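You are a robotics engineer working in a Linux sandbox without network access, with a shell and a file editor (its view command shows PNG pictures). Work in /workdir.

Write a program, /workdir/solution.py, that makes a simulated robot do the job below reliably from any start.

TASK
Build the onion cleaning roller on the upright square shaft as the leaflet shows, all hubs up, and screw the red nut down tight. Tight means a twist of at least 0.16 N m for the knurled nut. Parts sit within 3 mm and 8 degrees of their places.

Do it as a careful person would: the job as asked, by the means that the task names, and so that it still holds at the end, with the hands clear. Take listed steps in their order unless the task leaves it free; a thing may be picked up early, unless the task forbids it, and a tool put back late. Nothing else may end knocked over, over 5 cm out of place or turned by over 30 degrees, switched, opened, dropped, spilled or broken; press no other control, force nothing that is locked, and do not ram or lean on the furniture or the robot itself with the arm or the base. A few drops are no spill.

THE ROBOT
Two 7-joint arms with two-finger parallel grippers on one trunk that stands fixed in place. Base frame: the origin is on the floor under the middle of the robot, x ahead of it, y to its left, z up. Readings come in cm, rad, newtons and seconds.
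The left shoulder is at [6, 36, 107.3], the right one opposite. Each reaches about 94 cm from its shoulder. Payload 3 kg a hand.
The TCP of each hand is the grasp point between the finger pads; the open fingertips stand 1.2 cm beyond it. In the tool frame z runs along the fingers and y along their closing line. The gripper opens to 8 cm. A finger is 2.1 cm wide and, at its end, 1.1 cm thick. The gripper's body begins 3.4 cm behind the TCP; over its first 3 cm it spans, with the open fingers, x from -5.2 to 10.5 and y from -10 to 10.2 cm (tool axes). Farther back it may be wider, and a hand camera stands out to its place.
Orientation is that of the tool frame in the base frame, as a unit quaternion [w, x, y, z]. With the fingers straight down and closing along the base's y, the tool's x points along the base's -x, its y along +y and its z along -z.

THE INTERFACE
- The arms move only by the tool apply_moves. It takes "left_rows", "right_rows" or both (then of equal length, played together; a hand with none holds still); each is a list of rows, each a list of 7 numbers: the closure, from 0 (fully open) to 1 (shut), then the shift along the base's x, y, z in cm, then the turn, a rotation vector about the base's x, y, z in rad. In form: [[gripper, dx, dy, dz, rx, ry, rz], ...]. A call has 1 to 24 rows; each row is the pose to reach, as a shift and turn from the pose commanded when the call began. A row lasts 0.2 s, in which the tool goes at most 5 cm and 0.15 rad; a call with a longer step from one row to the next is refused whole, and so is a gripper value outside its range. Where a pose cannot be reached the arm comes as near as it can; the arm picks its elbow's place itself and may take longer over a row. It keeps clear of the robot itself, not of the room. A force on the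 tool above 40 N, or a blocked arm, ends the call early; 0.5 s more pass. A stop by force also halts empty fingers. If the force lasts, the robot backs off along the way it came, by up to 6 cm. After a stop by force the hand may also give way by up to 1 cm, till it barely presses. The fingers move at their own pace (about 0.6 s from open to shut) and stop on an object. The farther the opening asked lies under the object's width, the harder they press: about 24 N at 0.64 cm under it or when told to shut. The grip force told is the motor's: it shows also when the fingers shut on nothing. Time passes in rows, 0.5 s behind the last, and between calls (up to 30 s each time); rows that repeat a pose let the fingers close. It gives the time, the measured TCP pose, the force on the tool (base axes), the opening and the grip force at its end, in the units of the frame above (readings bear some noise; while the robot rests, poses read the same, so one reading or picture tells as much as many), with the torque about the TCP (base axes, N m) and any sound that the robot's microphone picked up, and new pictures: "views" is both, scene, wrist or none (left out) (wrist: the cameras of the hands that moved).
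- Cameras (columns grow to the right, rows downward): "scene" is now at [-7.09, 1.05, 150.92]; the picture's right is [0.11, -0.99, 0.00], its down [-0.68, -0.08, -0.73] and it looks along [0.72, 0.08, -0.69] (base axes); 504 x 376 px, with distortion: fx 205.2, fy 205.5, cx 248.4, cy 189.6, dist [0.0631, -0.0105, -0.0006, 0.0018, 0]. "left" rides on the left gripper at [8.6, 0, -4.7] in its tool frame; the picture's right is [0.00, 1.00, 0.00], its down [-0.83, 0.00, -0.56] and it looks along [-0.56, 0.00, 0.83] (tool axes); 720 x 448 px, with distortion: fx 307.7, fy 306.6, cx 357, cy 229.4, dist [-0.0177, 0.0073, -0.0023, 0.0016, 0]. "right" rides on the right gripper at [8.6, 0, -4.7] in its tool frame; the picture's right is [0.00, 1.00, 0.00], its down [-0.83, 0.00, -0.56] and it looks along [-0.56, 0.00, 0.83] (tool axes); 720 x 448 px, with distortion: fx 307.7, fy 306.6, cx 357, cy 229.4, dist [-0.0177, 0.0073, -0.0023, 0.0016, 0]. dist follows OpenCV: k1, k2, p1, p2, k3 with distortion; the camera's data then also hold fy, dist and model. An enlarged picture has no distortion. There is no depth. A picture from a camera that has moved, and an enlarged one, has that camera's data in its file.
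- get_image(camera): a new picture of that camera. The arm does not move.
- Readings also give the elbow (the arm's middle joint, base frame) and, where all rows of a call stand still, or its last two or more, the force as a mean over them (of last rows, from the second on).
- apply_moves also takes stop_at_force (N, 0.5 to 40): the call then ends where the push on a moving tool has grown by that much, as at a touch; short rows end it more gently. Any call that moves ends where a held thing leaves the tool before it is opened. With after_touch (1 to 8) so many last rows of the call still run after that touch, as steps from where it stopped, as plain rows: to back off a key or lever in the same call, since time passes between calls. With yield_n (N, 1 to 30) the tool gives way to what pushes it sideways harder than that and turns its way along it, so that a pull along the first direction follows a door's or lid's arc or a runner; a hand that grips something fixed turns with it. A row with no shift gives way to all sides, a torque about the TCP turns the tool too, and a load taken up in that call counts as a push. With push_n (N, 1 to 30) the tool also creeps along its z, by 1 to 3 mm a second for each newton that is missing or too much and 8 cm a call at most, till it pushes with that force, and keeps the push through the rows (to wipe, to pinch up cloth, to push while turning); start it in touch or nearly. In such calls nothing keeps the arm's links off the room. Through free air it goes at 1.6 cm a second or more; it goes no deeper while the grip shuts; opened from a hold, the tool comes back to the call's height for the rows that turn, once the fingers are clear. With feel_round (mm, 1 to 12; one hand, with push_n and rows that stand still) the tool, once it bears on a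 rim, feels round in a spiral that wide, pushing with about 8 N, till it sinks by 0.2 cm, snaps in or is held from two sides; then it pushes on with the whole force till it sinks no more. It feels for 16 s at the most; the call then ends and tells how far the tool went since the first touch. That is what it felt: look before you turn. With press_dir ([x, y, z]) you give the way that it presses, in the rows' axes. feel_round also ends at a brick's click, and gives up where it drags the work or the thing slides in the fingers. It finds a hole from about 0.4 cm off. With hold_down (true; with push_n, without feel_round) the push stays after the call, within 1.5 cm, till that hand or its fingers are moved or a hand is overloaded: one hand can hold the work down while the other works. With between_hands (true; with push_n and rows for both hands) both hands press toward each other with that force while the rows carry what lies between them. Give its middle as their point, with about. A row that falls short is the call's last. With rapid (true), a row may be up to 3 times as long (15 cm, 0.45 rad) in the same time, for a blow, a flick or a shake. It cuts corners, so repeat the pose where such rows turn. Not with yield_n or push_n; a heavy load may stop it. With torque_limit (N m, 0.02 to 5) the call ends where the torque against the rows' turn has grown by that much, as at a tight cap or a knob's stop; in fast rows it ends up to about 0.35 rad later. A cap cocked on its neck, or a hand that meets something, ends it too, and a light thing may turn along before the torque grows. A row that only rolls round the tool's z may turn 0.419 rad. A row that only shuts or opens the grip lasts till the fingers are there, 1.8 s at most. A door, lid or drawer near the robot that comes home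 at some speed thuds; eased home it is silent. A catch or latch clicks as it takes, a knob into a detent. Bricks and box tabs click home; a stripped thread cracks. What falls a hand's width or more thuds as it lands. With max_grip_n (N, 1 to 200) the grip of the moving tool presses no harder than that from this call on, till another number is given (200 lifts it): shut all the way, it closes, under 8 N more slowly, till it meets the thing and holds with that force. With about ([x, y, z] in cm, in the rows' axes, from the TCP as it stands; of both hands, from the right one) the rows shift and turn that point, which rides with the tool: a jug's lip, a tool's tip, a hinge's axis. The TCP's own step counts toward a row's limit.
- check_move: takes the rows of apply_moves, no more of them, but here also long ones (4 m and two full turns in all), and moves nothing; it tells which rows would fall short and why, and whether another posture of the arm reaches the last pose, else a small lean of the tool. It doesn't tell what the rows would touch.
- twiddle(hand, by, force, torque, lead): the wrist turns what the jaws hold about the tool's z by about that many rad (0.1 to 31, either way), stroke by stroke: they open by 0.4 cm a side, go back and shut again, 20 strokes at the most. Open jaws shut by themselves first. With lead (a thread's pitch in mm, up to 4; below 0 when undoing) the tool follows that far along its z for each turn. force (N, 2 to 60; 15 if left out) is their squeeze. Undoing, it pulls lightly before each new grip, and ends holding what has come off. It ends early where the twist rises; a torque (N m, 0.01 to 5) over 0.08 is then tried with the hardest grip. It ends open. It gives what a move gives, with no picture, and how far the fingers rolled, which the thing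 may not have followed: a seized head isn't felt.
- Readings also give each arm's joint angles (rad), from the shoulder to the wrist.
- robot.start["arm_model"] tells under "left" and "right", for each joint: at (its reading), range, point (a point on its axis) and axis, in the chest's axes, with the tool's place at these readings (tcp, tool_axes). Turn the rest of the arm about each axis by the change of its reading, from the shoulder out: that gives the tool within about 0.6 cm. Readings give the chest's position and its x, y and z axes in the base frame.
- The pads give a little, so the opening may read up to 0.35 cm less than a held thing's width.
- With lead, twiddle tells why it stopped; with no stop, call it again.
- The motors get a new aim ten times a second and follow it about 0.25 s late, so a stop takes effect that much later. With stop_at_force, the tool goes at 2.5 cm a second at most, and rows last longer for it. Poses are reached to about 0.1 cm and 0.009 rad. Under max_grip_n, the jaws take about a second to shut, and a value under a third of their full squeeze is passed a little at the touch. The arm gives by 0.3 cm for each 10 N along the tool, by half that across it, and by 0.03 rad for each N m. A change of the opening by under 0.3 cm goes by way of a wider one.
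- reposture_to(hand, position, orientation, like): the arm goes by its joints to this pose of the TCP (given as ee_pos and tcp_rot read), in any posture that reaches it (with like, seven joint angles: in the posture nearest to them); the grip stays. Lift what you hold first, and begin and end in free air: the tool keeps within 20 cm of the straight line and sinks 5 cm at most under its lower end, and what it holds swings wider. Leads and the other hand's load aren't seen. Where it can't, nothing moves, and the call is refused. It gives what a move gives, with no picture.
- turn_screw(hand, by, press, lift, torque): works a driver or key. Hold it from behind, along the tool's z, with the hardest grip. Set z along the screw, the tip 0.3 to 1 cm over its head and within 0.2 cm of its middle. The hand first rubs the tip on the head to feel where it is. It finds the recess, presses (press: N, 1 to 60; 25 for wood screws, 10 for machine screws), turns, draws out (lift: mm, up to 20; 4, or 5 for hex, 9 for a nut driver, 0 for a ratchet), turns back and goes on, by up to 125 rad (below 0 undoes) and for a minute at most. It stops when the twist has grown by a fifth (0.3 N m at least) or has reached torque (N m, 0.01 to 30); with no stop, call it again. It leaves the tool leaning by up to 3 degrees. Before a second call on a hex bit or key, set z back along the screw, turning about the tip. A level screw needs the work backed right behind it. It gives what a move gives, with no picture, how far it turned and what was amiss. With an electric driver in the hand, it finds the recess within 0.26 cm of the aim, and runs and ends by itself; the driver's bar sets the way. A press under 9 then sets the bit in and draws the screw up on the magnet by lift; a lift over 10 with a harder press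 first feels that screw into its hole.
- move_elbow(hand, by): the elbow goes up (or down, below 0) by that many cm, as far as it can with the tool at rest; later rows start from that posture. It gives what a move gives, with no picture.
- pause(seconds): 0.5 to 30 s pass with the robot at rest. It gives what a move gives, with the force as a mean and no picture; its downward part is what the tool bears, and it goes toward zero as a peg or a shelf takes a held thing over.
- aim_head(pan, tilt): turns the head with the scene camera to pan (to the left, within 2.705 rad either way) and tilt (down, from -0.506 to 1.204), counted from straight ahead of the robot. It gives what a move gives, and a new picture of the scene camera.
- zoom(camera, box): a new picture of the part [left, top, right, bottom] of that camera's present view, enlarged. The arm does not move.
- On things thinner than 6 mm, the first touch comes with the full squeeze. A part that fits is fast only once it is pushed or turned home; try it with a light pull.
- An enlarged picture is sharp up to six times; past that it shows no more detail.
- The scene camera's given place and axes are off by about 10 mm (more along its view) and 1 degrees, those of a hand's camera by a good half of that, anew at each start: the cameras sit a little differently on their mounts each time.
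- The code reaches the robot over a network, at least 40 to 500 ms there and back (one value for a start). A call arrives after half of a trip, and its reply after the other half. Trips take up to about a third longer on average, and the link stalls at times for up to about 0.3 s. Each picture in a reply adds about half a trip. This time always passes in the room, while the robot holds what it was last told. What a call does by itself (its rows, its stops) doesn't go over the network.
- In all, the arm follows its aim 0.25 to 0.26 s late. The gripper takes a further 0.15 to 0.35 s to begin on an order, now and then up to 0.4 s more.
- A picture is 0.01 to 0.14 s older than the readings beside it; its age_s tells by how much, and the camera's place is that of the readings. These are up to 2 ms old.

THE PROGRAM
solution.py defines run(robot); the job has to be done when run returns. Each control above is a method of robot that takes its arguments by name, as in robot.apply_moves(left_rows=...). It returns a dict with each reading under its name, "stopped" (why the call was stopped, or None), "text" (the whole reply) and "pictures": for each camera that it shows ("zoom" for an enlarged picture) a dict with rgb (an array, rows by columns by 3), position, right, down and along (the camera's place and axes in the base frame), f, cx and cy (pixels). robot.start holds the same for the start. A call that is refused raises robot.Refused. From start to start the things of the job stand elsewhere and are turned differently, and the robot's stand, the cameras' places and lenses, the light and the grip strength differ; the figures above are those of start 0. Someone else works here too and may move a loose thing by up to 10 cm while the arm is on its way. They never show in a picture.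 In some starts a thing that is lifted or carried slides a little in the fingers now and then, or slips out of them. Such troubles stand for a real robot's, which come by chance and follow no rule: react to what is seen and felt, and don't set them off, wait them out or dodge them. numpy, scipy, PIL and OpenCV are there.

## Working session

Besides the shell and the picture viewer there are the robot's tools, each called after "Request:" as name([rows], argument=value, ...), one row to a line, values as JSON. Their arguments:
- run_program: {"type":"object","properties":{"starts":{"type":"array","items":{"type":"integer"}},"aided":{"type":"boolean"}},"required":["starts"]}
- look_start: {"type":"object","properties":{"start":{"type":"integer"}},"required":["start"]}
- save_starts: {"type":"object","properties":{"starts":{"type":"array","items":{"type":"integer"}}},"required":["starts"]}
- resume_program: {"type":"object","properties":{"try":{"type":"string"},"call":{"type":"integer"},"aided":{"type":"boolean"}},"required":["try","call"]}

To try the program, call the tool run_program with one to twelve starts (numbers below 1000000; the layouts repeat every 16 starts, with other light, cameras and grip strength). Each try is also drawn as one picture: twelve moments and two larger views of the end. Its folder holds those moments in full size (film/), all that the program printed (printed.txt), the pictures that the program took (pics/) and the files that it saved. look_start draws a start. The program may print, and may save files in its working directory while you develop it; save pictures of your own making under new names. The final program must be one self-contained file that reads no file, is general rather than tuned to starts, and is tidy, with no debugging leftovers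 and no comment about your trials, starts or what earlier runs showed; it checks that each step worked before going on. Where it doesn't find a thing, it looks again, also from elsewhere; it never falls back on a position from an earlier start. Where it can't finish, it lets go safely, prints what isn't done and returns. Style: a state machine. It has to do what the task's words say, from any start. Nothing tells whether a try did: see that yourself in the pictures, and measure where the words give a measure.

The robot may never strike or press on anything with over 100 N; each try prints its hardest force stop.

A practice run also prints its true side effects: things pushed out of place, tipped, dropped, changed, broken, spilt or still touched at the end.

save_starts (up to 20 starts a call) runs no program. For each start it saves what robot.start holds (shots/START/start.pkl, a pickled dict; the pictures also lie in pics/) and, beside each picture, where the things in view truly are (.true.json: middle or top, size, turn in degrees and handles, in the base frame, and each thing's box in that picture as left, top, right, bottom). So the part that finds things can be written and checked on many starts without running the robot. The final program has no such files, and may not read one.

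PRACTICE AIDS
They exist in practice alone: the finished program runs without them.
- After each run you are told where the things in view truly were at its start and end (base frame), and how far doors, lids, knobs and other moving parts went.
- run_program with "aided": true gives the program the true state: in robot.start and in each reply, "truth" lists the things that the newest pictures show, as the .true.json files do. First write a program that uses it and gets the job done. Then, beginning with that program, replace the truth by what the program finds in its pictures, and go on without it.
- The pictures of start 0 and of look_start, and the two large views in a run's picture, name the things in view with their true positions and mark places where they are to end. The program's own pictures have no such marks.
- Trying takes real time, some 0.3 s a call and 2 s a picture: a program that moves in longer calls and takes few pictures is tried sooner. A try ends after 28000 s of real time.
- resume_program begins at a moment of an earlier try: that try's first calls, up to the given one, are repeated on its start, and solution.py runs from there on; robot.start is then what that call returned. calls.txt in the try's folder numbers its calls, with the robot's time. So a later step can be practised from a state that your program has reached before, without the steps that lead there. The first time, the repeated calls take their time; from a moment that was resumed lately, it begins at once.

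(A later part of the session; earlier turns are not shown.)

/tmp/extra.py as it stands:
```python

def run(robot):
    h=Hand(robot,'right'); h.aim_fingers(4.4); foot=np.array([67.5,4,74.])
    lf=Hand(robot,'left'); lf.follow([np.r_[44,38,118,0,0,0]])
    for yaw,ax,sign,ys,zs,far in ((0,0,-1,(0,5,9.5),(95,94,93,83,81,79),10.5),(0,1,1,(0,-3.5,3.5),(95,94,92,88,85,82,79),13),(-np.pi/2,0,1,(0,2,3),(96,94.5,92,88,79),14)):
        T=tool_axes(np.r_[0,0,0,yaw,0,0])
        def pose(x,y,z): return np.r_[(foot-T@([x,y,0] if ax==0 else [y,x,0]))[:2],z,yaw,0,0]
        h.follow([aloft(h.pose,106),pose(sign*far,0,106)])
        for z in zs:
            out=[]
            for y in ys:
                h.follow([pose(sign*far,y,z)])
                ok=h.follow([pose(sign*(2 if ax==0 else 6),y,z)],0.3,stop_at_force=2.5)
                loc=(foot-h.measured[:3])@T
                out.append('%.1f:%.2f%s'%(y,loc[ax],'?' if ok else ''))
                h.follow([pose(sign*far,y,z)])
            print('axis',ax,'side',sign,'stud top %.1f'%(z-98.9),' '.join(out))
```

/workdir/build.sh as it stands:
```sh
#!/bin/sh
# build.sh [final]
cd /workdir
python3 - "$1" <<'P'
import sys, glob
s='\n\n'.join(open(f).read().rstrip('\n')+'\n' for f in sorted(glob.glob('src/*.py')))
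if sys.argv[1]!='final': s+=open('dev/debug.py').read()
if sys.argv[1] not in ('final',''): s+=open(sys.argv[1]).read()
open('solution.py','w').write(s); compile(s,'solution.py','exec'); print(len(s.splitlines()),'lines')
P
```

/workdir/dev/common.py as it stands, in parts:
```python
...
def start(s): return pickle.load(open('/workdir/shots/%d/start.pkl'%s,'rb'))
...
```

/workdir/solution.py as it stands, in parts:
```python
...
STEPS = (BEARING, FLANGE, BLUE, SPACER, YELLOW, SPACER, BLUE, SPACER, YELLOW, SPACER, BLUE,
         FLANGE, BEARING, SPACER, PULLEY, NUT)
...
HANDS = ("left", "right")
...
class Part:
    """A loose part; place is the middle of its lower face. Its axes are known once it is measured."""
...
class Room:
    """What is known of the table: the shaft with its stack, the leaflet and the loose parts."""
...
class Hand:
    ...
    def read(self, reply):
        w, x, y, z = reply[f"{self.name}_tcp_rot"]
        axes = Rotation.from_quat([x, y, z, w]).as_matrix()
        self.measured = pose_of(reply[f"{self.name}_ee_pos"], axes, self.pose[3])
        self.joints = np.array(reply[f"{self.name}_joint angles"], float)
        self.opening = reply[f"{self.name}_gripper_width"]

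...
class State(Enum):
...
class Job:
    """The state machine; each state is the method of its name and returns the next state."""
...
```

```bash
cd /workdir; cat dev/debug.py; cat dev/resume.py; cat dev/sum.sh; ls runs | tail -30; cat dev/t46.py | head -60
```

```text
# ---- DEBUG ----
import pickle as _pk, time as _time, traceback as _tb
np.set_printoptions(legacy="1.25", precision=2, suppress=True, linewidth=200)
_LOG = []; _TXT = open('log.txt', 'w'); _N = [0]; _T = [0.0]; _JOB = [None]; _TRUTH = [None]
def _say(*a):
    print('%4d %6.1f' % (_N[0], _T[0]), *a, file=_TXT); _TXT.flush()
def _pack(view):
    p = dict(view.picture); p['png'] = cv2.imencode('.jpg', np.asarray(p.pop('rgb'), np.uint8), [1, 96])[1]; return p
_CMD = {}
def _meas(h, r):
    w, x, y, z = r[h + '_tcp_rot']; return np.array(r[h + '_ee_pos']), Rotation.from_quat([x, y, z, w]).as_matrix()
def _err(h, rows, r):
    p, R = _CMD[h]; m, M = _meas(h, r); row = np.array(rows[-1])
    if r['stopped'] and 'measured one' in r['stopped']: _CMD[h] = m, M
    elif r['stopped'] and "row's line" in r['stopped']:
        d = row[1:4] / np.linalg.norm(row[1:4]); _CMD[h] = p + d * ((m - p) @ d), R
    else: _CMD[h] = p + row[1:4], turn(row[4:]) @ R
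    p, R = _CMD[h]
    return np.r_[m - p, np.degrees(rotation_vector(M @ R.T))]
class _Spy:
    def __init__(s, robot):
        for h in HANDS: _CMD[h] = _meas(h, robot.start)
        s.r = robot; s.start = robot.start; s.Refused = robot.Refused
    def __getattr__(s, name):
        def call(**kw):
            r = getattr(s.r, name)(**kw); _N[0] += 1; _T[0] = r.get('t', _T[0]) or _T[0]
            if r.get('truth'): _TRUTH[0] = r['truth']
            if name == 'apply_moves':
                h = 'left' if 'left_rows' in kw else 'right'
                _say('   move', h, len(kw[h + '_rows']), {k: v for k, v in kw.items() if 'rows' not in k}, r[h + '_ee_pos'], 'e', _err(h, kw[h + '_rows'], r), 'F', r[h + '_wrist_force'], 'w', r[h + '_gripper_width'], 'q', np.array(r[h + '_joint angles']), r['stopped'] or '', r.get('heard') or '')
            elif name not in ('zoom', 'get_image'):
                for h in HANDS:
                    if kw.get('hand') == h: _CMD[h] = _meas(h, r)
                _say('  ', name, kw, r['stopped'], ' | '.join(l for l in r['text'].split('\n') if not l.startswith(('left', 'right', 'chest', 'head', 'truth')))[:300])
            return r
        return call
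def _wrap(name):
    f = globals()[name]
    def g(*a, **k):
        t = _time.process_time(); r = f(*a, **k); job = _JOB[0]; dt = round(_time.process_time() - t, 1)
        e = dict(f=name, n=_N[0], step=job.step, state=job._state, truth=_TRUTH[0])
        if job.hand: e.update(hand=job.hand.name, mount=job.hand.mount.copy(), opening=job.hand.opening, foot=job.room.foot, yaw=job.room.yaw, board=job.room.board, stack=job.room.stack, stack_radius=job.room.stack_radius)
        if name == 'fit_part':
            e.update(pic=_pack(a[0]), kind=a[1].name, args=a[2:6], out=r); _LOG.append(e)
            _say('  fit', a[1].name, 'place', r[0], 'moved', r[0] - a[2], 'turn', np.degrees(rotation_vector(r[1] @ a[3].T)), 'score %.2f' % r[2], dt)
        elif name == 'find_parts':
            e.update(pic=_pack(a[0]), args=a[2:], out=[(p.kind.name, p.place, p.score) for p in r]); _LOG.append(e)
            _say('  parts', [(p.kind.name.split()[0], *p.place[:2].round(1).tolist(), round(float(p.score), 2)) for p in r], dt)
        elif name == 'colour_share':
            _say('  colour', r)
        elif name == 'find_screws':
            e.update(pic=_pack(a[0]), args=a[1:], out=r); _LOG.append(e); _say('  screws', len(r))
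        else: _say(' ', name, r, dt)
        return r
    globals()[name] = g
for _n in ('colour_share', 'fit_part', 'find_parts', 'find_screws', 'calibrate', 'find_board', 'find_plate'): _wrap(_n)
_CK = {}; _STOP = [99]
def _snap(job, name):
    r = job.room
    return _pk.dumps(dict(state=name, step=job.step, hand=job.hand.name, held=job.held,
        hands=[{k: v for k, v in h.__dict__.items() if k in ('mount', 'shaft', 'closure', 'pose')} for h in job.hands],
        room={k: v for k, v in r.__dict__.items() if k != 'parts'}, parts=[(p.kind.name, p.place, p.score) for p in r.parts],
        extra={k: v for k, v in job.__dict__.items() if isinstance(v, np.ndarray)}))
def _state(name):
    f = getattr(Job, name)
    def g(self, *a):
        if name in ('approach', 'survey', 'carry', 'set_nut', 'tighten', 'check', 'thread', 'grip'): _CK[_N[0]] = _snap(self, name)
        if self.step >= _STOP[0]: raise SystemExit
        _JOB[0] = self; self._state = name; _say(name.upper(), self.step, STEPS[min(self.step, 15)].name); return f(self, *a)
    setattr(Job, name, g)
for _s in State:
    if hasattr(Job, _s.name.lower()): _state(_s.name.lower())
_best = Rehearsal.best
def _b(self):
    r = _best(self); _say('   plan', len(self.alive), '/', len(self.costs), r and (round(self.least[self.alive[np.argmin((self.costs - self.least)[self.alive])]], 2), r[-1])); return r
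Rehearsal.best = _b
_run = run
def run(robot):
    t = _time.time()
    if 'arm_model' in robot.start:
        _pk.dump({**robot.start, 'pictures': {c: {**{k: v for k, v in p.items() if k != 'rgb'}, 'shape': p['rgb'].shape} for c, p in robot.start['pictures'].items()}}, open('first.pkl', 'wb'))
    try: _run(_Spy(robot))
    except SystemExit: pass
    except Exception: _tb.print_exc(); _say(_tb.format_exc())
    finally:
        _pk.dump(_LOG, open('log.pkl', 'wb')); _pk.dump(_CK, open('ck.pkl', 'wb')); print('calls', _N[0], 'sim', _T[0], 'real', round(_time.time() - t), 'cpu', round(_time.process_time()))
# resume.py RUN CALL [extra.py]  -> builds solution.py that goes on from that checkpoint
import sys, glob, pickle, base64, zlib, os, re, numpy as np
run,n=sys.argv[1],int(sys.argv[2]); d=glob.glob('/workdir/runs/%s*'%run)[0]
s=int(re.search(r'start(\d+)',d).group(1))
ck=pickle.load(open(d+'/ck.pkl','rb'))[n]
st=pickle.load(open(d+'/first.pkl','rb'))
blob=base64.b64encode(zlib.compress(pickle.dumps((ck,st)))).decode()
code='''
import base64, zlib
_ck, _st = _pk.loads(zlib.decompress(base64.b64decode("%s"))); _ck = _pk.loads(_ck)
_init = Job.__init__; _jrun = Job.run
def _i(self, robot):
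    robot.start = {**_st, **{k: v for k, v in robot.start.items() if k not in ('pictures', 'arm_model')}}
    for p in _st['pictures'].values(): p['rgb'] = np.zeros(p['shape'], 'u1')
    _init(self, robot); _N[0] = %d
    for h, d in zip(self.hands, _ck['hands']): h.__dict__.update(d); h.read(robot.start)
    self.hand = self.hands[HANDS.index(_ck['hand'])]; self.step = _ck['step']; self.held = _ck['held']; self.__dict__.update(_ck['extra'])
    self.room = Room(None, None); self.room.__dict__.update(_ck['room'])
    self.room.parts = [Part({k.name: k for k in STEPS}[k], p, s) for k, p, s in _ck['parts']]
Job.__init__ = _i
Job.run = lambda self: _jrun(self, State[_ck['state'].upper()])
'''%(blob,n)
if len(sys.argv)>3: code+=open(sys.argv[3]).read()
open('/tmp/extra.py','w').write(code); os.system('/workdir/build.sh /tmp/extra.py'); print(os.path.basename(d),pickle.loads(ck)['state'],pickle.loads(ck)['step'])
#!/bin/sh
# sum.sh RUN : condensed course of a try
for d in /workdir/runs/$1*; do
L=$d/log.txt; [ -f $L ] || continue
echo "== $d"
awk '/^ *[0-9]+ +[0-9.]+ [A-Z_]+ [0-9]/{s=substr($3,1,2); if($3=="SET_DOWN")s="SD"; if($3=="SET_NUT")s="SN"; a[$4]=a[$4] " " s; if(!($4 in t))t[$4]=$2} END{for(i=0;i<16;i++) if(a[i]!=" AP GR CA TH CH" && a[i]!="") printf "%d(%d):%s | ", i,t[i],a[i]; print ""}' $L
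grep "stopped in\|Traceback\|Error" $L | grep -v "changed by as much\|it sank and bears" | sed 's/ e \[.*q \[[^]]*\]//' | cut -c1-230
grep "twiddle\|reposture" $L | sed 's/{.*}//' | cut -c1-110 | tr '\n' ';'; echo
echo "touches: $(grep -c 'changed by as much' $L)"; cat $d/printed.txt | tail -3
done
025_start41
025_start43
025_start44
025_start47
025_start52
025_start62
026_start100
026_start101
026_start102
026_start103
026_start104
026_start105
026_start106
026_start107
026_start108
026_start109
026_start110
026_start111
027_start0
027_start1
027_start10
027_start15
027_start2
027_start3
027_start4
027_start5
027_start6
027_start7
027_start8
027_start9
from common import *
def room_of(e):
    r=Room(e['foot'],e['board']); r.yaw=e['yaw']; r.stack=e['stack']; r.stack_radius=e['stack_radius']; return r
cases=[('027_start2',[75,93]),('027_start6',[123,130,144]),('027_start7',[116,123,135]),('027_start8',[76,89,95]),('027_start15',[225,231,242,253]),('026_start104',[337,355]),('027_start3',[298]),('027_start5',[176]),('026_start111',[281,297]),('027_start9',None)]
ims=[]
for run,ns in cases:
    L=pickle.load(open('/workdir/runs/%s/log.pkl'%run,'rb')); done=set()
    for e in L:
        if e['f']!='find_parts' or e['state'] not in('approach','drag') or e['n'] in done: continue
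        if ns is None:
            if not(e['step']==1 and abs(e['args'][0][0]-74.7)<2 and len(done)<2): continue
        elif e['n'] not in ns: continue
        done.add(e['n']); v=vw(e); room=room_of(e); c=e['args'][0]
        seen=find_parts(v,room,c,9,e['opening']); room.parts=seen
        near=[p for p in seen if np.linalg.norm(p.place-c)<2.2]
        p=near[0] if near else Part(STEPS[e['step']],c)
        t0=time.time(); ok=measure_loose(v,room,p,v.fingers(e['opening']))
        t=tr(e,p.kind.name,p.place); mid=p.place+p.tilt[:,2]*p.kind.height/2
        print(run[4:],e['n'],e['state'],p.kind.name,bool(near),ok,'axis',p.axis,'mid',mid,'err',None if t is None else mid-t['centre'],round(time.time()-t0))
        pl=p.place-p.axis*p.kind.height*p.hub_down
        im=draw(v,p.kind,pl,p.axes); u=v.project(mid).astype(int); h=int(6*v.focal[0]/np.linalg.norm(v.place-mid))
        im=cv2.copyMakeBorder(im,h,h,h,h,0)[u[1]:u[1]+2*h,u[0]:u[0]+2*h]; ims.append(cv2.resize(im,(200,200)))
sheet(ims,8)
```

```bash
cd /workdir/dev; timeout 500 python3 t46.py; cd ..; for r in 027_start2 027_start6 027_start7 027_start8 027_start15 026_start104 027_start3 027_start5 027_start9 027_start0 027_start1 027_start10 027_start4; do echo "== $r"; grep -n "FORCED\|SURVEY" runs/$r/log.txt | cut -d: -f2 | tr -s ' ' | tr '\n' ';'; echo; done
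```

```text
start2 75 approach end flange True True axis [ 0.  0. -1.] mid [ 64.93 -11.23  74.66] err [-0.07 -0.03  0.06] 4
start2 93 drag end flange False True axis [ 0.  0. -1.] mid [ 65.21 -11.08  74.66] err [0.01 0.02 0.06] 3
start6 123 approach blue star True True axis [-0.    0.14  0.99] mid [64.85 12.47 75.4 ] err [-0.05 -0.03 -0.1 ] 5
start6 130 approach blue star True True axis [-0.01  0.11  0.99] mid [64.97 12.37 75.38] err [ 0.07 -0.13 -0.12] 5
start6 144 drag blue star True True axis [-0.01  0.12  0.99] mid [65.01 12.44 75.02] err [ 0.01  0.04 -0.48] 5
start7 116 approach blue star True True axis [-0.01  0.16  0.99] mid [66.2  12.15 75.45] err [ 0.    0.05 -0.05] 4
start7 123 approach blue star True True axis [0.   0.14 0.99] mid [66.17 12.09 75.42] err [-0.03 -0.01 -0.08] 4
start7 135 drag blue star True True axis [0.   0.16 0.99] mid [66.31 12.09 75.41] err [ 0.01  0.09 -0.09] 5
start8 76 approach end flange True True axis [ 0.  0. -1.] mid [ 81.83 -11.39  74.6 ] err [0.13 0.01 0.  ] 3
start8 89 approach end flange True True axis [ 0.  0. -1.] mid [ 81.9  -11.32  74.6 ] err [ 0.1  -0.02  0.  ] 3
start8 95 drag end flange True True axis [ 0.  0. -1.] mid [ 81.95 -11.38  74.6 ] err [ 0.15 -0.08  0.  ] 3
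start15 225 approach yellow star True True axis [0.   0.19 0.98] mid [68.68 21.05 75.64] err [-0.02  0.05  0.04] 4
start15 231 approach yellow star True True axis [-0.    0.19  0.98] mid [68.66 21.01 75.56] err [-0.04  0.01 -0.04] 5
start15 242 drag yellow star True True axis [0.02 0.16 0.99] mid [68.65 20.89 75.15] err [-0.05 -0.01 -0.55] 5
start15 253 drag end flange True True axis [0. 0. 1.] mid [72.58 11.41 74.64] err [-0.02  0.11 -0.96] 3
start104 337 approach blue star True True axis [ 0.  0. -1.] mid [58.02 33.2  74.94] err None 5
start104 355 drag blue star True True axis [ 0.  0. -1.] mid [58.25 33.24 74.94] err None 5
start3 298 approach yellow star True True axis [ 0.  0. -1.] mid [80.42 17.02 74.89] err [ 0.02  0.02 -0.01] 5
start5 176 approach yellow star True True axis [ 0.  0. -1.] mid [66.51 31.49 74.91] err [-0.09  0.09  0.01] 5
start111 281 approach end flange False True axis [0. 0. 1.] mid [79.74  5.6  74.58] err None 2
start111 297 approach end flange False True axis [0. 0. 1.] mid [79.71  5.58 74.58] err None 2
start9 72 drag end flange True True axis [ 0.19 -0.02  0.98] mid [74.72  3.55 74.87] err [ 0.02 -0.15 -0.43] 3
start9 76 drag end flange True True axis [ 0.2  -0.04  0.98] mid [74.76  3.67 75.25] err [ 0.06 -0.03 -0.05] 3
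== 027_start2
 14 39.4 SURVEY 0 ball bearing; 56 150.2 FORCED DROP 1 end flange at 7.3; 61 157.8 SURVEY 1 end flange;
== 027_start6
 15 43.2 SURVEY 0 ball bearing; 56 132.9 FORCED DROP 1 end flange at 3.3; 61 139.6 SURVEY 1 end flange; 105 253.8 FORCED DROP 2 blue star at 0.0; 110 260.9 SURVEY 2 blue star;
== 027_start7
 15 44.1 SURVEY 0 ball bearing; 59 159.2 FORCED DROP 1 end flange at 0.1; 64 166.5 SURVEY 1 end flange; 99 266.5 FORCED DROP 2 blue star at 7.8; 104 273.9 SURVEY 2 blue star;
== 027_start8
 15 46.8 SURVEY 0 ball bearing; 56 141.2 FORCED DROP 1 end flange at 6.5; 61 148.4 SURVEY 1 end flange;
== 027_start15
 14 40.4 SURVEY 0 ball bearing; 61 172.1 FORCED DROP 1 end flange at 6.9; 67 182.2 SURVEY 1 end flange; 158 496.6 FORCED DROP 2 blue star at 0.0; 163 504.7 SURVEY 2 blue star; 207 636.4 FORCED DROP 4 yellow star at 7.2; 212 644.9 SURVEY 4 yellow star; 269 837.2 SURVEY 4 yellow star;
== 026_start104
 18 43.1 SURVEY 0 ball bearing; 151 342.8 SURVEY 6 blue star;
== 027_start3
 15 46.0 SURVEY 0 ball bearing; 122 315.1 FORCED DROP 5 white spacer at 0.0; 127 322.3 SURVEY 5 white spacer; 248 602.2 FORCED DROP 8 yellow star at 3.8; 254 612.9 SURVEY 8 yellow star;
== 027_start5
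 14 37.0 SURVEY 0 ball bearing; 74 168.7 FORCED DROP 2 blue star at 0.1; 79 175.1 SURVEY 2 blue star; 128 294.3 FORCED DROP 4 yellow star at 7.5; 133 302.3 SURVEY 4 yellow star;
== 027_start9
 14 44.1 SURVEY 0 ball bearing; 54 149.2 FORCED DROP 1 end flange at 7.1; 59 157.4 SURVEY 1 end flange; 174 557.6 FORCED DROP 4 yellow star at 0.1; 179 566.6 SURVEY 4 yellow star; 214 680.0 FORCED DROP 5 white spacer at 11.9; 219 687.8 SURVEY 5 white spacer; 265 842.6 FORCED DROP 6 blue star at 7.7; 270 850.7 SURVEY 6 blue star; 311 971.1 SURVEY 8 yellow star; 320 998.9 SURVEY 8 yellow star; 329 1025.7 SURVEY 8 yellow star;
== 027_start0
 14 37.6 SURVEY 0 ball bearing; 58 139.5 SURVEY 1 end flange; 77 192.2 FORCED DROP 1 end flange at 0.0; 82 199.4 SURVEY 1 end flange; 149 366.7 FORCED DROP 4 yellow star at 7.7; 154 374.3 SURVEY 4 yellow star; 186 462.8 FORCED DROP 5 white spacer at 7.4; 191 469.9 SURVEY 5 white spacer; 224 559.3 FORCED DROP 6 blue star at 8.0; 229 566.5 SURVEY 6 blue star; 263 660.0 FORCED DROP 7 white spacer at 0.1; 277 695.7 FORCED DROP 8 yellow star at 7.9; 282 704.2 SURVEY 8 yellow star; 313 795.4 SURVEY 9 white spacer; 336 857.5 FORCED DROP 9 white spacer at 0.0; 341 865.9 SURVEY 9 white spacer; 349 888.1 SURVEY 9 white spacer;
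== 027_start1
 14 37.8 SURVEY 0 ball bearing; 89 206.0 FORCED DROP 3 white spacer at 3.1; 102 233.1 FORCED DROP 4 yellow star at 7.2; 107 240.4 SURVEY 4 yellow star; 139 323.3 FORCED DROP 5 white spacer at 0.1; 144 330.2 SURVEY 5 white spacer;
== 027_start10
 16 41.9 SURVEY 0 ball bearing; 57 137.5 FORCED DROP 1 end flange at 3.9; 62 144.9 SURVEY 1 end flange; 126 304.4 FORCED DROP 4 yellow star at 0.0; 139 335.6 FORCED DROP 5 white spacer at 0.0; 144 342.6 SURVEY 5 white spacer; 176 425.3 FORCED DROP 6 blue star at 7.6; 181 432.3 SURVEY 6 blue star; 214 523.2 FORCED DROP 7 white spacer at 3.5; 219 530.7 SURVEY 7 white spacer; 253 622.2 FORCED DROP 8 yellow star at 3.6; 259 632.6 SURVEY 8 yellow star; 268 661.0 SURVEY 8 yellow star; 276 683.4 SURVEY 8 yellow star;
== 027_start4
 14 36.9 SURVEY 0 ball bearing; 109 262.5 FORCED DROP 4 yellow star at 3.9; 114 270.7 SURVEY 4 yellow star;
```

```bash
cd /workdir; cat > dev/resume2.py <<'E'
# resume2.py RUN:CALL[:more_steps] ...  -> builds solution.py that goes on from whichever checkpoint matches
import sys, glob, pickle, base64, zlib, os, re, numpy as np
cks=[]
for a in sys.argv[1:]:
    if a.endswith('.py'): continue
    run,n,*more=a.split(':'); n=int(n); d='/workdir/runs/'+run
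    ck=pickle.load(open(d+'/ck.pkl','rb'))[n]; st=pickle.load(open(d+'/first.pkl','rb'))
    t=[float(l.split()[1]) for l in open(d+'/log.txt') if l[:4].strip()==str(n)][-1]
    cks.append((t,n,ck,st,int(more[0]) if more else 1)); print(run,n,t,pickle.loads(ck)['state'],pickle.loads(ck)['step'])
blob=base64.b64encode(zlib.compress(pickle.dumps(cks))).decode()
code='''
import base64, zlib
_cks = _pk.loads(zlib.decompress(base64.b64decode("%s"))); _ST = [None]
_init = Job.__init__; _jrun = Job.run
def _i(self, robot):
    def off(c):
        k = _pk.loads(c[2]); return sum(np.linalg.norm(h['pose'][:3] - robot.start[n + '_ee_pos']) for n, h in zip(HANDS, k['hands'])) + abs(c[0] - (robot.start.get('t') or c[0]))
    t, n, _ck, _st, more = min(_cks, key=off); _ck = _pk.loads(_ck); _ST[0] = _ck['state']
    robot.start = {**_st, **{k: v for k, v in robot.start.items() if k not in ('pictures', 'arm_model')}}
    for p in _st['pictures'].values(): p['rgb'] = np.zeros(p['shape'], 'u1')
    _init(self, robot); _N[0] = n; _STOP[0] = _ck['step'] + more
    _pk.dump({**_st, 'pictures': {c: {k: v for k, v in p.items() if k != 'rgb'} for c, p in _st['pictures'].items()}}, open('first.pkl', 'wb'))
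    for h, d in zip(self.hands, _ck['hands']): h.__dict__.update(d); h.read(robot.start)
    self.hand = self.hands[HANDS.index(_ck['hand'])]; self.step = _ck['step']; self.held = _ck['held']; self.__dict__.update(_ck['extra'])
    self.room = Room(None, np.zeros(4)); self.room.__dict__.update(_ck['room'])
    self.room.parts = [Part({k.name: k for k in STEPS}[k], p, s) for k, p, s in _ck['parts']]
Job.__init__ = _i
Job.run = lambda self: _jrun(self, State[_ST[0].upper()])
'''%blob
for a in sys.argv[1:]:
    if a.endswith('.py'): code+=open(a).read()
open('/tmp/extra.py','w').write(code); os.system('/workdir/build.sh /tmp/extra.py')
E
python3 dev/resume2.py 027_start2:61 027_start6:110 027_start8:61 027_start5:133 027_start15:212 027_start3:254 026_start104:151 027_start9:59; grep -n "^ *\(59\|60\|61\|62\) " runs/027_start2/calls.txt | cut -c1-200; head -3 runs/027_start2/calls.txt | cut -c1-200; grep "APPROACH\|DRAG\|SURVEY" runs/027_start5/log.txt | tail -12;  grep "APPROACH\|DRAG\|SURVEY" runs/027_start3/log.txt | tail -12;  grep "APPROACH\|DRAG\|SURVEY" runs/026_start104/log.txt | tail -22
```

```text
1744 lines
027_start2 61 157.8 survey 1
027_start6 110 260.9 survey 2
027_start8 61 148.4 survey 1
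027_start5 133 302.3 survey 4
027_start15 212 644.9 survey 4
027_start3 254 612.9 survey 8
026_start104 151 342.8 survey 6
027_start9 59 157.4 survey 1
59:59 157.8 s apply_moves
60:60 158.1 s zoom
61:61 159.7 s zoom
62:62 164.4 s apply_moves
1 11.7 s apply_moves
2 13.8 s apply_moves
3 16.6 s apply_moves
  50  112.2 APPROACH 1 end flange
  64  142.3 APPROACH 2 blue star
  79  175.1 SURVEY 2 blue star
  88  200.7 APPROACH 2 blue star
 104  239.8 APPROACH 3 white spacer
 120  274.5 APPROACH 4 yellow star
 133  302.3 SURVEY 4 yellow star
 141  327.1 APPROACH 4 yellow star
 149  349.0 APPROACH 4 yellow star
 155  360.4 APPROACH 4 yellow star
 162  378.6 DRAG 4 yellow star
 174  431.4 APPROACH 4 yellow star
 114  293.2 APPROACH 5 white spacer
 127  322.3 SURVEY 5 white spacer
 136  348.9 APPROACH 5 white spacer
 206  490.8 APPROACH 6 blue star
 223  534.9 APPROACH 7 white spacer
 239  574.6 APPROACH 8 yellow star
 254  612.9 SURVEY 8 yellow star
 263  642.6 APPROACH 8 yellow star
 272  674.1 APPROACH 8 yellow star
 278  690.0 APPROACH 8 yellow star
 284  702.7 DRAG 8 yellow star
 296  756.9 APPROACH 8 yellow star
 286  734.8 APPROACH 8 yellow star
 288  742.1 APPROACH 8 yellow star
 288  742.1 DRAG 8 yellow star
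 301  794.7 APPROACH 8 yellow star
 315  828.2 APPROACH 9 white spacer
 333  871.0 APPROACH 10 blue star
 341  890.3 APPROACH 10 blue star
 347  901.7 APPROACH 10 blue star
 353  914.2 DRAG 10 blue star
 365  968.4 APPROACH 10 blue star
 371  983.9 APPROACH 10 blue star
 377  996.4 APPROACH 10 blue star
 383 1008.4 DRAG 10 blue star
 396 1061.4 APPROACH 10 blue star
 403 1079.0 APPROACH 10 blue star
 409 1091.5 APPROACH 10 blue star
 415 1104.0 DRAG 10 blue star
 427 1155.8 APPROACH 10 blue star
 433 1170.5 APPROACH 10 blue star
 439 1183.0 APPROACH 10 blue star
 445 1194.8 DRAG 10 blue star
 458 1250.6 APPROACH 10 blue star
```

```bash
cd /workdir; python3 dev/resume2.py 027_start2:61 027_start6:110 027_start8:61 027_start5:133 027_start15:212 027_start3:254 026_start104:333 027_start9:59
```

```text
1744 lines
027_start2 61 157.8 survey 1
027_start6 110 260.9 survey 2
027_start8 61 148.4 survey 1
027_start5 133 302.3 survey 4
027_start15 212 644.9 survey 4
027_start3 254 612.9 survey 8
026_start104 333 871.0 approach 10
027_start9 59 157.4 survey 1
```

Request:
resume_program(try="027_start2", call=61, aided=true)

```text
start 2: the program ran to its end; ended at 1186 s after 218 calls; force stops 0; side effects: none; picture: runs/028_start2/film.png
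truly, at the start (base frame, cm): ball bearing middle [68.1, -8.8, 74.6], turned -98.0 degrees; end flange middle [81.1, -8.5, 74.6], turned -105.0 degrees; blue star middle [62.2, 16.7, 74.9], turned -69.0 degrees; white spacer middle [58.6, -6.9, 74.5], turned -102.0 degrees; yellow star middle [63.3, 31.2, 74.9], turned -76.0 degrees; white spacer middle [59.8, -14.9, 74.5], turned -92.0 degrees; blue star middle [75.0, 31.0, 74.9], turned -75.0 degrees; white spacer middle [62.3, -20.2, 74.5], turned -113.0 degrees; yellow star middle [89.3, 32.8, 74.9], turned -64.0 degrees; white spacer middle [59.0, -28.6, 74.5], turned -102.0 degrees; blue star middle [75.9, 17.9, 74.9], turned -85.0 degrees; end flange middle [79.1, -17.8, 74.6], turned -93.0 degrees; ball bearing middle [70.2, -15.3, 74.6], turned -75.0 degrees; white spacer middle [66.2, -26.8, 74.5], turned -108.0 degrees; drive pulley middle [84.8, -25.9, 74.8], turned -65.0 degrees; knurled nut middle [75.4, -27.5, 74.8], turned 122.0 degrees
truly, at the end (base frame, cm): ball bearing middle [67.5, 4.0, 77.0], turned -111.0 degrees; end flange middle [71.7, -0.4, 75.6], turned -94.0 degrees; blue star middle [62.2, 16.7, 74.9], turned -69.0 degrees; white spacer middle [58.6, -6.9, 74.5], turned -102.0 degrees; yellow star middle [63.3, 31.2, 74.9], turned -76.0 degrees; white spacer middle [59.8, -14.9, 74.5], turned -92.0 degrees; blue star middle [75.0, 31.0, 74.9], turned -75.0 degrees; white spacer middle [62.3, -20.2, 74.5], turned -113.0 degrees; yellow star middle [89.3, 32.8, 74.9], turned -64.0 degrees; white spacer middle [59.0, -28.6, 74.5], turned -102.0 degrees; blue star middle [75.9, 17.9, 74.9], turned -85.0 degrees; end flange middle [72.7, -21.7, 74.6], turned -65.0 degrees; ball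 bearing middle [70.2, -15.3, 74.6], turned -75.0 degrees; white spacer middle [66.2, -26.8, 74.5], turned -108.0 degrees; drive pulley middle [84.8, -25.9, 74.8], turned -65.0 degrees; knurled nut middle [75.4, -27.5, 74.8], turned 122.0 degrees
Not done: approach did not succeed. Still to fit: end flange, blue star, white spacer, yellow star, white spacer, blue star, white spacer, yellow star, white spacer, blue star, end flange, ball bearing, white spacer, drive pulley, knurled nut.
calls 277 sim 1186.3 real 734 cpu 340
```

```bash
cd /workdir; grep -v "   move\|screws" runs/028_start2/log.txt | cut -c1-220 | head -90
```

```text
  59    0.0 SURVEY 1 end flange
  59    0.0    plan 70 / 150 (1.5, array([ 71.36, -15.14, 107.26,   2.71,   0.  ,   0.6 ]))
  61  160.3   parts [('ball', 70.2, -14.2, 1.15), ('drive', 85.1, -25.0, 1.0), ('knurled', 75.5, -26.7, 1.0), ('white', 66.1, -26.0, 0.92), ('white', 62.1, -19.2, 0.92), ('end', 79.3, -16.7, 0.92), ('white', 58.8, -27.8,
  64  172.2    reposture_to {'hand': 'right', 'position': [54.983333333333334, -36.0, 116.35197351149601], 'orientation': [-0.00033348034874438855, -0.01453731314620402, 0.9998942165789315, 0.00033312062545188674], 'like
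  65  174.2    plan 82 / 150 (1.5, array([ 75.89,  29.48, 107.26,   1.49,   0.  ,   0.6 ]))
  67  179.2   parts [('yellow', 62.1, 31.9, 0.98), ('yellow', 88.8, 33.5, 0.97), ('blue', 74.1, 31.6, 0.94), ('blue', 75.0, 18.3, 0.93), ('blue', 60.8, 16.9, 0.92), ('white', 87.9, 9.7, 0.67)] 1.6
  67  179.2    plan 26 / 150 (1.5, array([ 75.88,   8.48, 107.26,   1.49,   0.  ,   0.6 ]))
  69  184.2   parts [('ball', 69.0, -15.3, 1.2), ('end', 78.3, -17.8, 0.96), ('blue', 75.0, 18.9, 0.95), ('white', 58.2, -15.1, 0.92), ('white', 60.7, -20.5, 0.92), ('white', 57.0, -6.8, 0.91), ('white', 87.3, 19.9, 0.72
  69  184.2   find_board [87.25  2.75 73.98  6.36] 1.2
  69  184.2 APPROACH 1 end flange
  71  195.4 APPROACH 1 end flange
  71  195.4 DRAG 1 end flange
  71  195.4    plan 70 / 150 (1.5, array([69.76, -2.67, 99.26, -2.11,  0.  ,  0.6 ]))
  74  204.2   parts [] 0.3
  74  204.2   fit end flange place [72.63  0.95 73.98] moved [ 0.53 -0.26  0.  ] turn [ 0.    0.   -5.52] score 0.24 1.9
  74  204.2   fit end flange place [72.23  2.28 75.18] moved [0.14 1.07 0.6 ] turn [-13.38  19.91  -8.25] score 0.30 1.7
  74  204.2   fit end flange place [72.    0.94 75.28] moved [-0.1  -0.27  0.  ] turn [0.   0.   6.41] score 0.27 1.7
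  74  204.2   fit end flange place [72.21 -0.23 76.2 ] moved [ 0.12 -1.44  0.32] turn [ 20.63 -11.78  51.47] score 0.31 1.6
  74  204.2 APPROACH 1 end flange
  74  204.2    plan 15 / 19 (1.33, array([67.49,  3.88, 96.11,  0.72,  0.  ,  0.  ]))
  79  226.7   parts [('ball', 69.4, -15.7, 1.05), ('end', 78.8, -18.4, 0.97)] 0.3
  79  226.7   fit end flange place [ 78.82 -18.43  73.95] moved [-0.02  0.01  0.  ] turn [ 0.    0.   -4.59] score 0.40 1.6
  79  226.7   fit end flange place [ 78.17 -18.64  75.25] moved [-0.68 -0.2   0.  ] turn [ 0.   0.  16.4] score 0.47 1.6
  79  226.7 APPROACH 1 end flange
  79  226.7    plan 0 / 1496 None
  79  226.7    plan 0 / 1496 None
  81  241.4 APPROACH 1 end flange
  81  241.4    plan 0 / 1496 None
  81  241.4    plan 0 / 1496 None
  81  241.4 DRAG 1 end flange
  81  241.4    plan 77 / 150 (1.5, array([ 75.76, -14.8 ,  99.26,   2.13,   0.  ,   0.6 ]))
  84  253.0   parts [('ball', 70.7, -15.2, 1.13), ('drive', 85.7, -26.2, 1.0), ('end', 80.0, -17.7, 0.94)] 0.2
  84  253.0   fit end flange place [ 79.91 -17.76  73.95] moved [-0.11 -0.03  0.  ] turn [ 0.    0.   -2.09] score 0.62 1.5
  84  253.0    plan 4 / 4 (1.33, array([67.49,  3.95, 96.08,  1.87,  0.  ,  0.  ]))
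  84  253.0    plan 138 / 1168 (1.5, array([ 75.54, -17.14,  76.21,   2.53,   0.  ,   0.2 ]))
  92  291.5    plan 73 / 150 (1.5, array([ 72.43, -16.51,  99.26,   2.53,   0.  ,   0.6 ]))
  94  294.9   parts [('ball', 70.7, -14.9, 1.11), ('knurled', 76.1, -27.5, 1.0), ('end', 73.5, -19.6, 0.92)] 0.2
  94  294.9 APPROACH 1 end flange
  94  294.9    plan 14 / 19 (1.33, array([67.49,  3.95, 96.08,  2.47,  0.  ,  0.  ]))
  96  301.3   parts [('ball', 70.7, -15.2, 1.15), ('white', 66.3, -27.5, 0.92), ('knurled', 75.9, -27.8, 0.85), ('end', 73.7, -20.1, 0.83)] 0.3
  96  301.3   fit end flange place [ 73.59 -20.26  73.95] moved [-0.12 -0.11  0.  ] turn [ 0.    0.   -3.96] score 0.34 1.6
  96  301.3   fit end flange place [ 73.93 -20.76  75.25] moved [ 0.22 -0.62  0.  ] turn [ 0.    0.   21.79] score 0.42 1.5
  96  301.3 APPROACH 1 end flange
  96  301.3    plan 0 / 1496 None
  96  301.3    plan 0 / 1496 None
  99  318.7 APPROACH 1 end flange
  99  318.7    plan 0 / 1496 None
  99  318.7    plan 0 / 1496 None
  99  318.7 DRAG 1 end flange
  99  318.7    plan 82 / 150 (1.5, array([ 74.16, -25.29,  99.26,  -1.52,   0.  ,   0.6 ]))
 101  329.1   parts [('ball', 69.4, -14.6, 1.08), ('knurled', 74.8, -27.4, 1.0), ('white', 65.0, -26.6, 0.91), ('end', 72.2, -19.4, 0.78)] 0.3
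 101  329.1   fit end flange place [ 72.23 -19.59  73.95] moved [-0.   -0.21  0.  ] turn [ 0.    0.   -2.78] score 0.58 1.8
 101  329.1    plan 4 / 4 (1.33, array([67.49,  3.95, 96.08,  0.4 ,  0.  ,  0.  ]))
 101  329.1    plan 224 / 1168 (1.5, array([ 71.59, -19.13,  76.21,  -1.22,   0.  ,   0.2 ]))
 109  366.5    plan 91 / 150 (1.5, array([ 71.43, -24.7 ,  99.26,  -1.22,   0.  ,   0.6 ]))
 111  369.9   parts [('ball', 69.4, -14.9, 1.16), ('knurled', 74.8, -27.5, 1.0), ('white', 65.2, -26.9, 0.91), ('white', 61.1, -20.1, 0.91), ('end', 68.0, -21.4, 0.77)] 0.3
 111  369.9 APPROACH 1 end flange
 111  369.9    plan 15 / 19 (1.33, array([67.49,  3.95, 96.08, -0.83,  0.  ,  0.  ]))
 113  376.2   parts [('ball', 69.7, -14.6, 1.15), ('end', 68.2, -21.1, 0.94), ('white', 61.2, -20.0, 0.93), ('white', 65.3, -27.1, 0.91)] 0.2
 113  376.2   fit end flange place [ 68.06 -21.22  73.95] moved [-0.18 -0.08  0.  ] turn [0.  0.  0.4] score 0.40 1.7
 113  376.2   fit end flange place [ 67.93 -20.58  75.25] moved [-0.31  0.57  0.  ] turn [ 0.    0.   18.27] score 0.48 1.7
 113  376.2 APPROACH 1 end flange
 113  376.2    plan 0 / 1496 None
 113  376.2    plan 0 / 1496 None
 115  394.9 APPROACH 1 end flange
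 115  394.9    plan 0 / 1496 None
 115  394.9    plan 0 / 1496 None
 115  394.9 DRAG 1 end flange
 115  394.9    plan 99 / 150 (1.5, array([ 69.49, -24.84,  99.26,  -1.22,   0.  ,   0.6 ]))
 117  407.8   parts [('ball', 69.6, -14.9, 1.14), ('knurled', 75.0, -27.6, 1.0), ('white', 65.4, -26.9, 0.91), ('white', 61.3, -20.1, 0.91), ('end', 68.1, -21.3, 0.84)] 0.4
 117  407.8   fit end flange place [ 68.08 -21.33  73.95] moved [-0.01  0.01  0.  ] turn [ 0.    0.   -2.43] score 0.60 2.1
 117  407.8    plan 4 / 5 (1.33, array([67.49,  3.95, 96.08, -0.88,  0.  ,  0.  ]))
 117  407.8    plan 236 / 1168 (1.5, array([ 76.89, -18.78,  76.21,  -1.12,   0.  ,   0.2 ]))
 125  446.0    plan 87 / 150 (1.5, array([ 72.55, -25.41,  99.26,  -1.12,   0.  ,   0.6 ]))
 127  449.5   parts [('ball', 69.4, -15.0, 1.12), ('knurled', 74.8, -27.6, 1.0), ('white', 65.1, -27.1, 0.91), ('end', 72.3, -21.2, 0.89)] 0.4
 127  449.5 APPROACH 1 end flange
 127  449.5    plan 15 / 19 (1.33, array([67.49,  3.95, 96.08, -0.43,  0.  ,  0.  ]))
 129  456.5   parts [('ball', 69.3, -14.9, 1.12), ('end', 72.2, -21.2, 0.95), ('white', 64.9, -27.4, 0.92)] 0.3
 129  456.5   fit end flange place [ 72.16 -21.26  73.95] moved [-0.03 -0.1   0.  ] turn [0.   0.   1.32] score 0.39 1.7
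 129  456.5   fit end flange place [ 71.71 -20.72  75.25] moved [-0.48  0.44  0.  ] turn [ 0.    0.   33.39] score 0.48 1.5
 129  456.5 APPROACH 1 end flange
 129  456.5    plan 0 / 1496 None
 129  456.5    plan 0 / 1496 None
 131  473.2 APPROACH 1 end flange
 131  473.2    plan 0 / 1496 None
 131  473.2    plan 0 / 1496 None
 131  473.2 DRAG 1 end flange
 131  473.2    plan 88 / 150 (1.5, array([ 71.94, -25.25,  99.26,  -1.52,  -0.  ,   0.6 ]))
 133  485.5   parts [('ball', 69.5, -14.7, 1.14), ('knurled', 74.9, -27.3, 1.0), ('white', 65.2, -26.8, 0.91), ('end', 72.3, -20.9, 0.87)] 0.3
 133  485.5   fit end flange place [ 72.21 -20.87  73.95] moved [-0.11 -0.01  0.  ] turn [0.   0.   0.79] score 0.59 1.7
```

View /workdir/runs/028_start2/film.png

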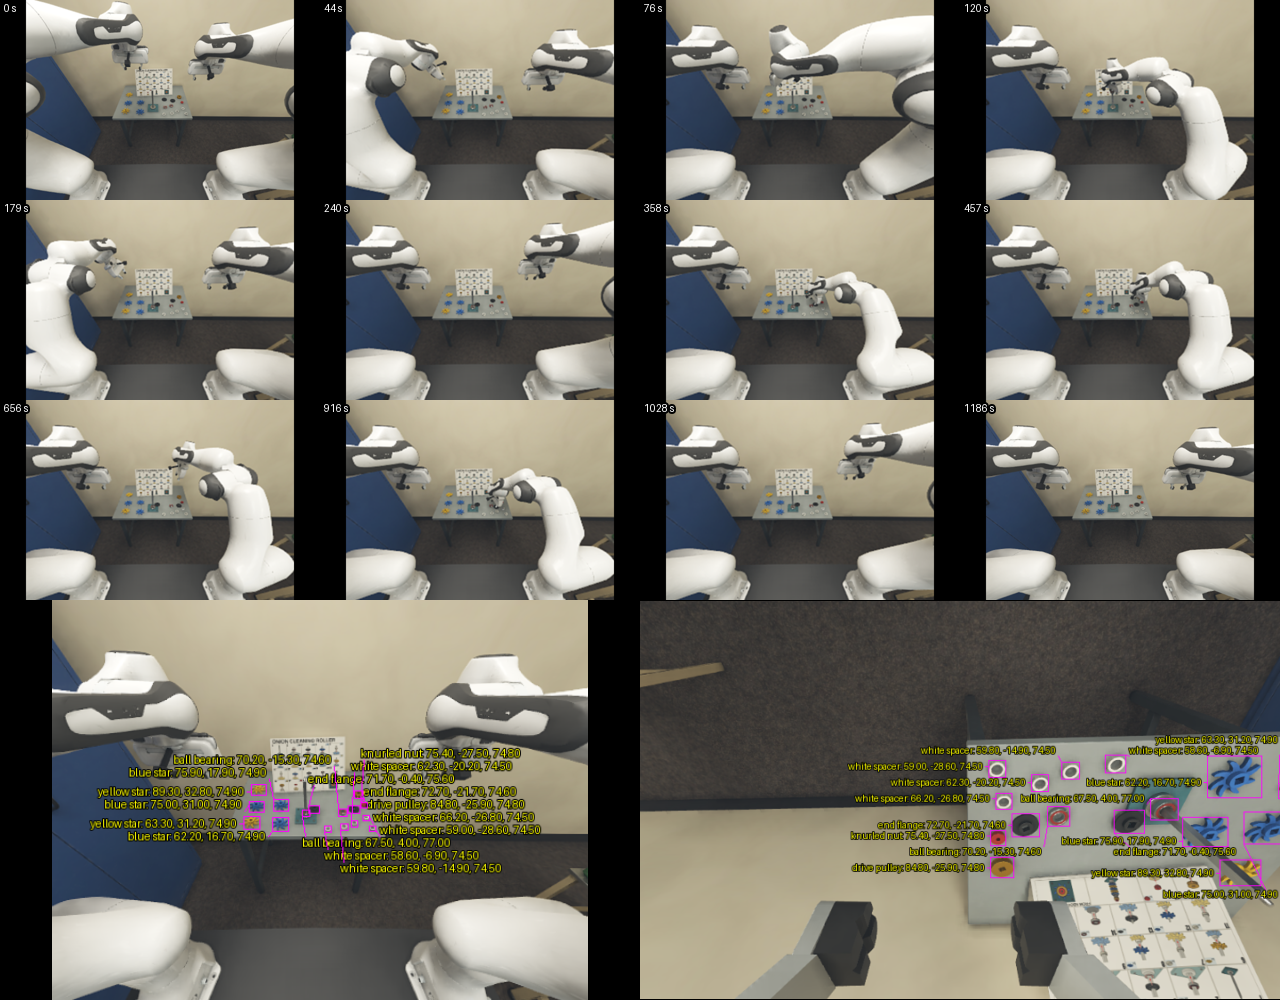

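```bash
cd /workdir; grep -v "   move\|screws" runs/027_start2/log.txt | cut -c1-260 | sed -n '/FORCED/,$p' | head -24; grep -n "^5[3-9] \|^6[01] " runs/027_start2/calls.txt | tr '\n' ';'; echo; grep -n "^5[3-9] \|^6[0-3] " runs/028_start2/calls.txt | tr '\n' ';'; grep "^  5[5-9]" runs/027_start2/log.txt | cut -c1-250
```

```text
  56  150.2 FORCED DROP 1 end flange at 7.3
  57  154.7 CARRY 1 end flange
  58  156.1 CHECK 1 end flange
  60  157.8   fit end flange place [67.56  3.93 77.12] moved [ 0.06 -0.06 -0.69] turn [0.   0.   8.27] score 0.34 1.2
  60  157.8   colour 0.15420243
  61  157.8   fit end flange place [68.04  3.53 97.18] moved [ 0.54 -0.46  0.07] turn [-8.02 -7.14 21.41] score 0.28 1.1
  61  157.8 SURVEY 1 end flange
  61  157.8    plan 70 / 150 (1.5, array([ 71.03, -17.96, 107.32,   3.35,   0.  ,   0.6 ]))
  63  164.4   parts [('ball', 70.2, -15.4, 1.1), ('drive', 84.8, -25.9, 1.0), ('knurled', 75.3, -27.4, 1.0), ('white', 66.1, -26.7, 0.92), ('white', 59.1, -28.5, 0.92), ('white', 62.2, -20.2, 0.92), ('white', 59.8, -14.8, 0.91), ('white', 58.6, -6.8, 0.91), ('
  66  176.0    reposture_to {'hand': 'right', 'position': [54.9975, -35.99625, 116.40887320759721], 'orientation': [-0.000374941853241371, 0.02439752831221993, 0.9997022579013428, -0.00012481112991510765], 'like': [0.0, -0.2, 0.0, 2.1, 0.0, 1.3, 0.0]} None t: 
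  67  178.0    plan 82 / 150 (1.5, array([ 75.88,  29.52, 107.32,   1.49,   0.  ,   0.6 ]))
  69  182.9   parts [('yellow', 89.4, 32.8, 0.96), ('yellow', 63.4, 31.2, 0.95), ('blue', 75.1, 31.0, 0.91), ('blue', 76.0, 18.0, 0.91), ('blue', 62.4, 16.8, 0.89)] 1.1
  69  182.9    plan 26 / 150 (1.5, array([ 75.87,   8.52, 107.32,   1.49,   0.  ,   0.6 ]))
  71  187.3   parts [('ball', 70.2, -15.4, 1.19), ('blue', 62.3, 16.8, 0.94), ('blue', 75.9, 17.9, 0.93), ('end', 65.2, -11.2, 0.92), ('white', 59.8, -14.9, 0.92), ('white', 62.4, -20.1, 0.92), ('end', 79.2, -17.6, 0.91), ('white', 58.6, -6.9, 0.91), ('blue', 
  71  187.3   find_board [87.5   2.5  74.    0.07] 1.5
  71  187.3 APPROACH 1 end flange
  71  187.3    plan 14 / 19 (1.33, array([67.54,  4.08, 96.13,  0.49,  0.  ,  0.  ]))
  75  203.1   parts [('ball', 70.0, -15.4, 1.15), ('white', 59.7, -15.0, 0.92), ('white', 62.1, -20.2, 0.92), ('end', 65.5, -11.2, 0.92), ('white', 58.5, -6.9, 0.91)] 0.2
  75  203.1   fit end flange place [ 64.94 -11.23  74.01] moved [-0.55 -0.06  0.  ] turn [ 0.    0.   38.61] score 0.36 1.3
  75  203.1    plan 4 / 5 (1.33, array([67.5 ,  3.99, 96.14,  1.  ,  0.  ,  0.  ]))
  75  203.1 GRIP 1 end flange
  79  211.9 APPROACH 1 end flange
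  79  211.9    plan 4 / 4 (1.33, array([67.5 ,  3.99, 96.14,  0.4 ,  0.  ,  0.  ]))
  81  215.4   parts [('ball', 70.0, -15.4, 1.13), ('white', 59.7, -14.8, 0.93), ('white', 62.2, -20.2, 0.91), ('end', 65.5, -11.4, 0.9)] 0.2
53:53 144.4 s apply_moves;54:54 146.6 s apply_moves;55:55 148.5 s apply_moves;56:56 150.2 s apply_moves;57:57 154.7 s apply_moves;58:58 156.1 s apply_moves;59:59 157.8 s apply_moves;60:60 158.1 s zoom;61:61 159.7 s zoom;
53:53 141.8 s apply_moves;54:54 143.9 s apply_moves;55:55 145.8 s apply_moves;56:56 147.4 s apply_moves;57:57 152.0 s apply_moves;58:58 153.7 s apply_moves;59:59 155.4 s apply_moves;60:60 155.7 s zoom;61:61 157.3 s zoom;62:62 160.3 s apply_moves;63:63 160.6 s get_image;  55  148.5    move right 1 {} [81.04, -8.57, 75.91] e [-0.03 -0.07  0.09 -0.21 -0.31  0.23] F [0.0, 0.5, -0.5] w 2.9 q [ 0.04  1.28  0.54  0.99 -0.63  0.86 -3.08]  
  56  150.2    move right 4 {} [80.56, -8.67, 79.29] e [-0.07  0.08  0.01 -0.24 -0.37  0.26] F [-0.8, 1.0, 0.4] w 2.9 q [ 0.01  1.18  0.55  1.09 -0.62  0.87 -3.06]  
  56  150.2 CARRY 1 end flange
  56  150.2    plan 3 / 5 (1.33, array([67.42,  3.92, 96.31,  3.95,  0.  ,  0.15]))
  56  150.2 FORCED DROP 1 end flange at 7.3
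  57  154.7    move right 18 {} [67.4, 3.76, 102.86] e [-0.04 -0.18  0.11 -0.2   0.19 -0.11] F [-0.5, -0.1, -0.3] w 4.87 q [-0.04  0.69  0.82  1.45 -0.52  1.08 -3.1 ]  thud
  57  154.7 CARRY 1 end flange
  58  156.1    move right 1 {} [67.4, 3.76, 102.86] e [-0.04 -0.18  0.11 -0.2   0.19 -0.11] F [0.1, 0.0, 0.2] w 4.37 q [-0.04  0.69  0.82  1.45 -0.52  1.08 -3.1 ]  
  58  156.1 CHECK 1 end flange
  59  157.8    move right 4 {} [67.31, 3.82, 105.51] e [-0.13 -0.12  0.17  0.04 -0.09 -0.01] F [0.8, 0.2, -0.4] w 4.37 q [-0.04  0.66  0.83  1.42 -0.5   1.12 -3.12]  
```

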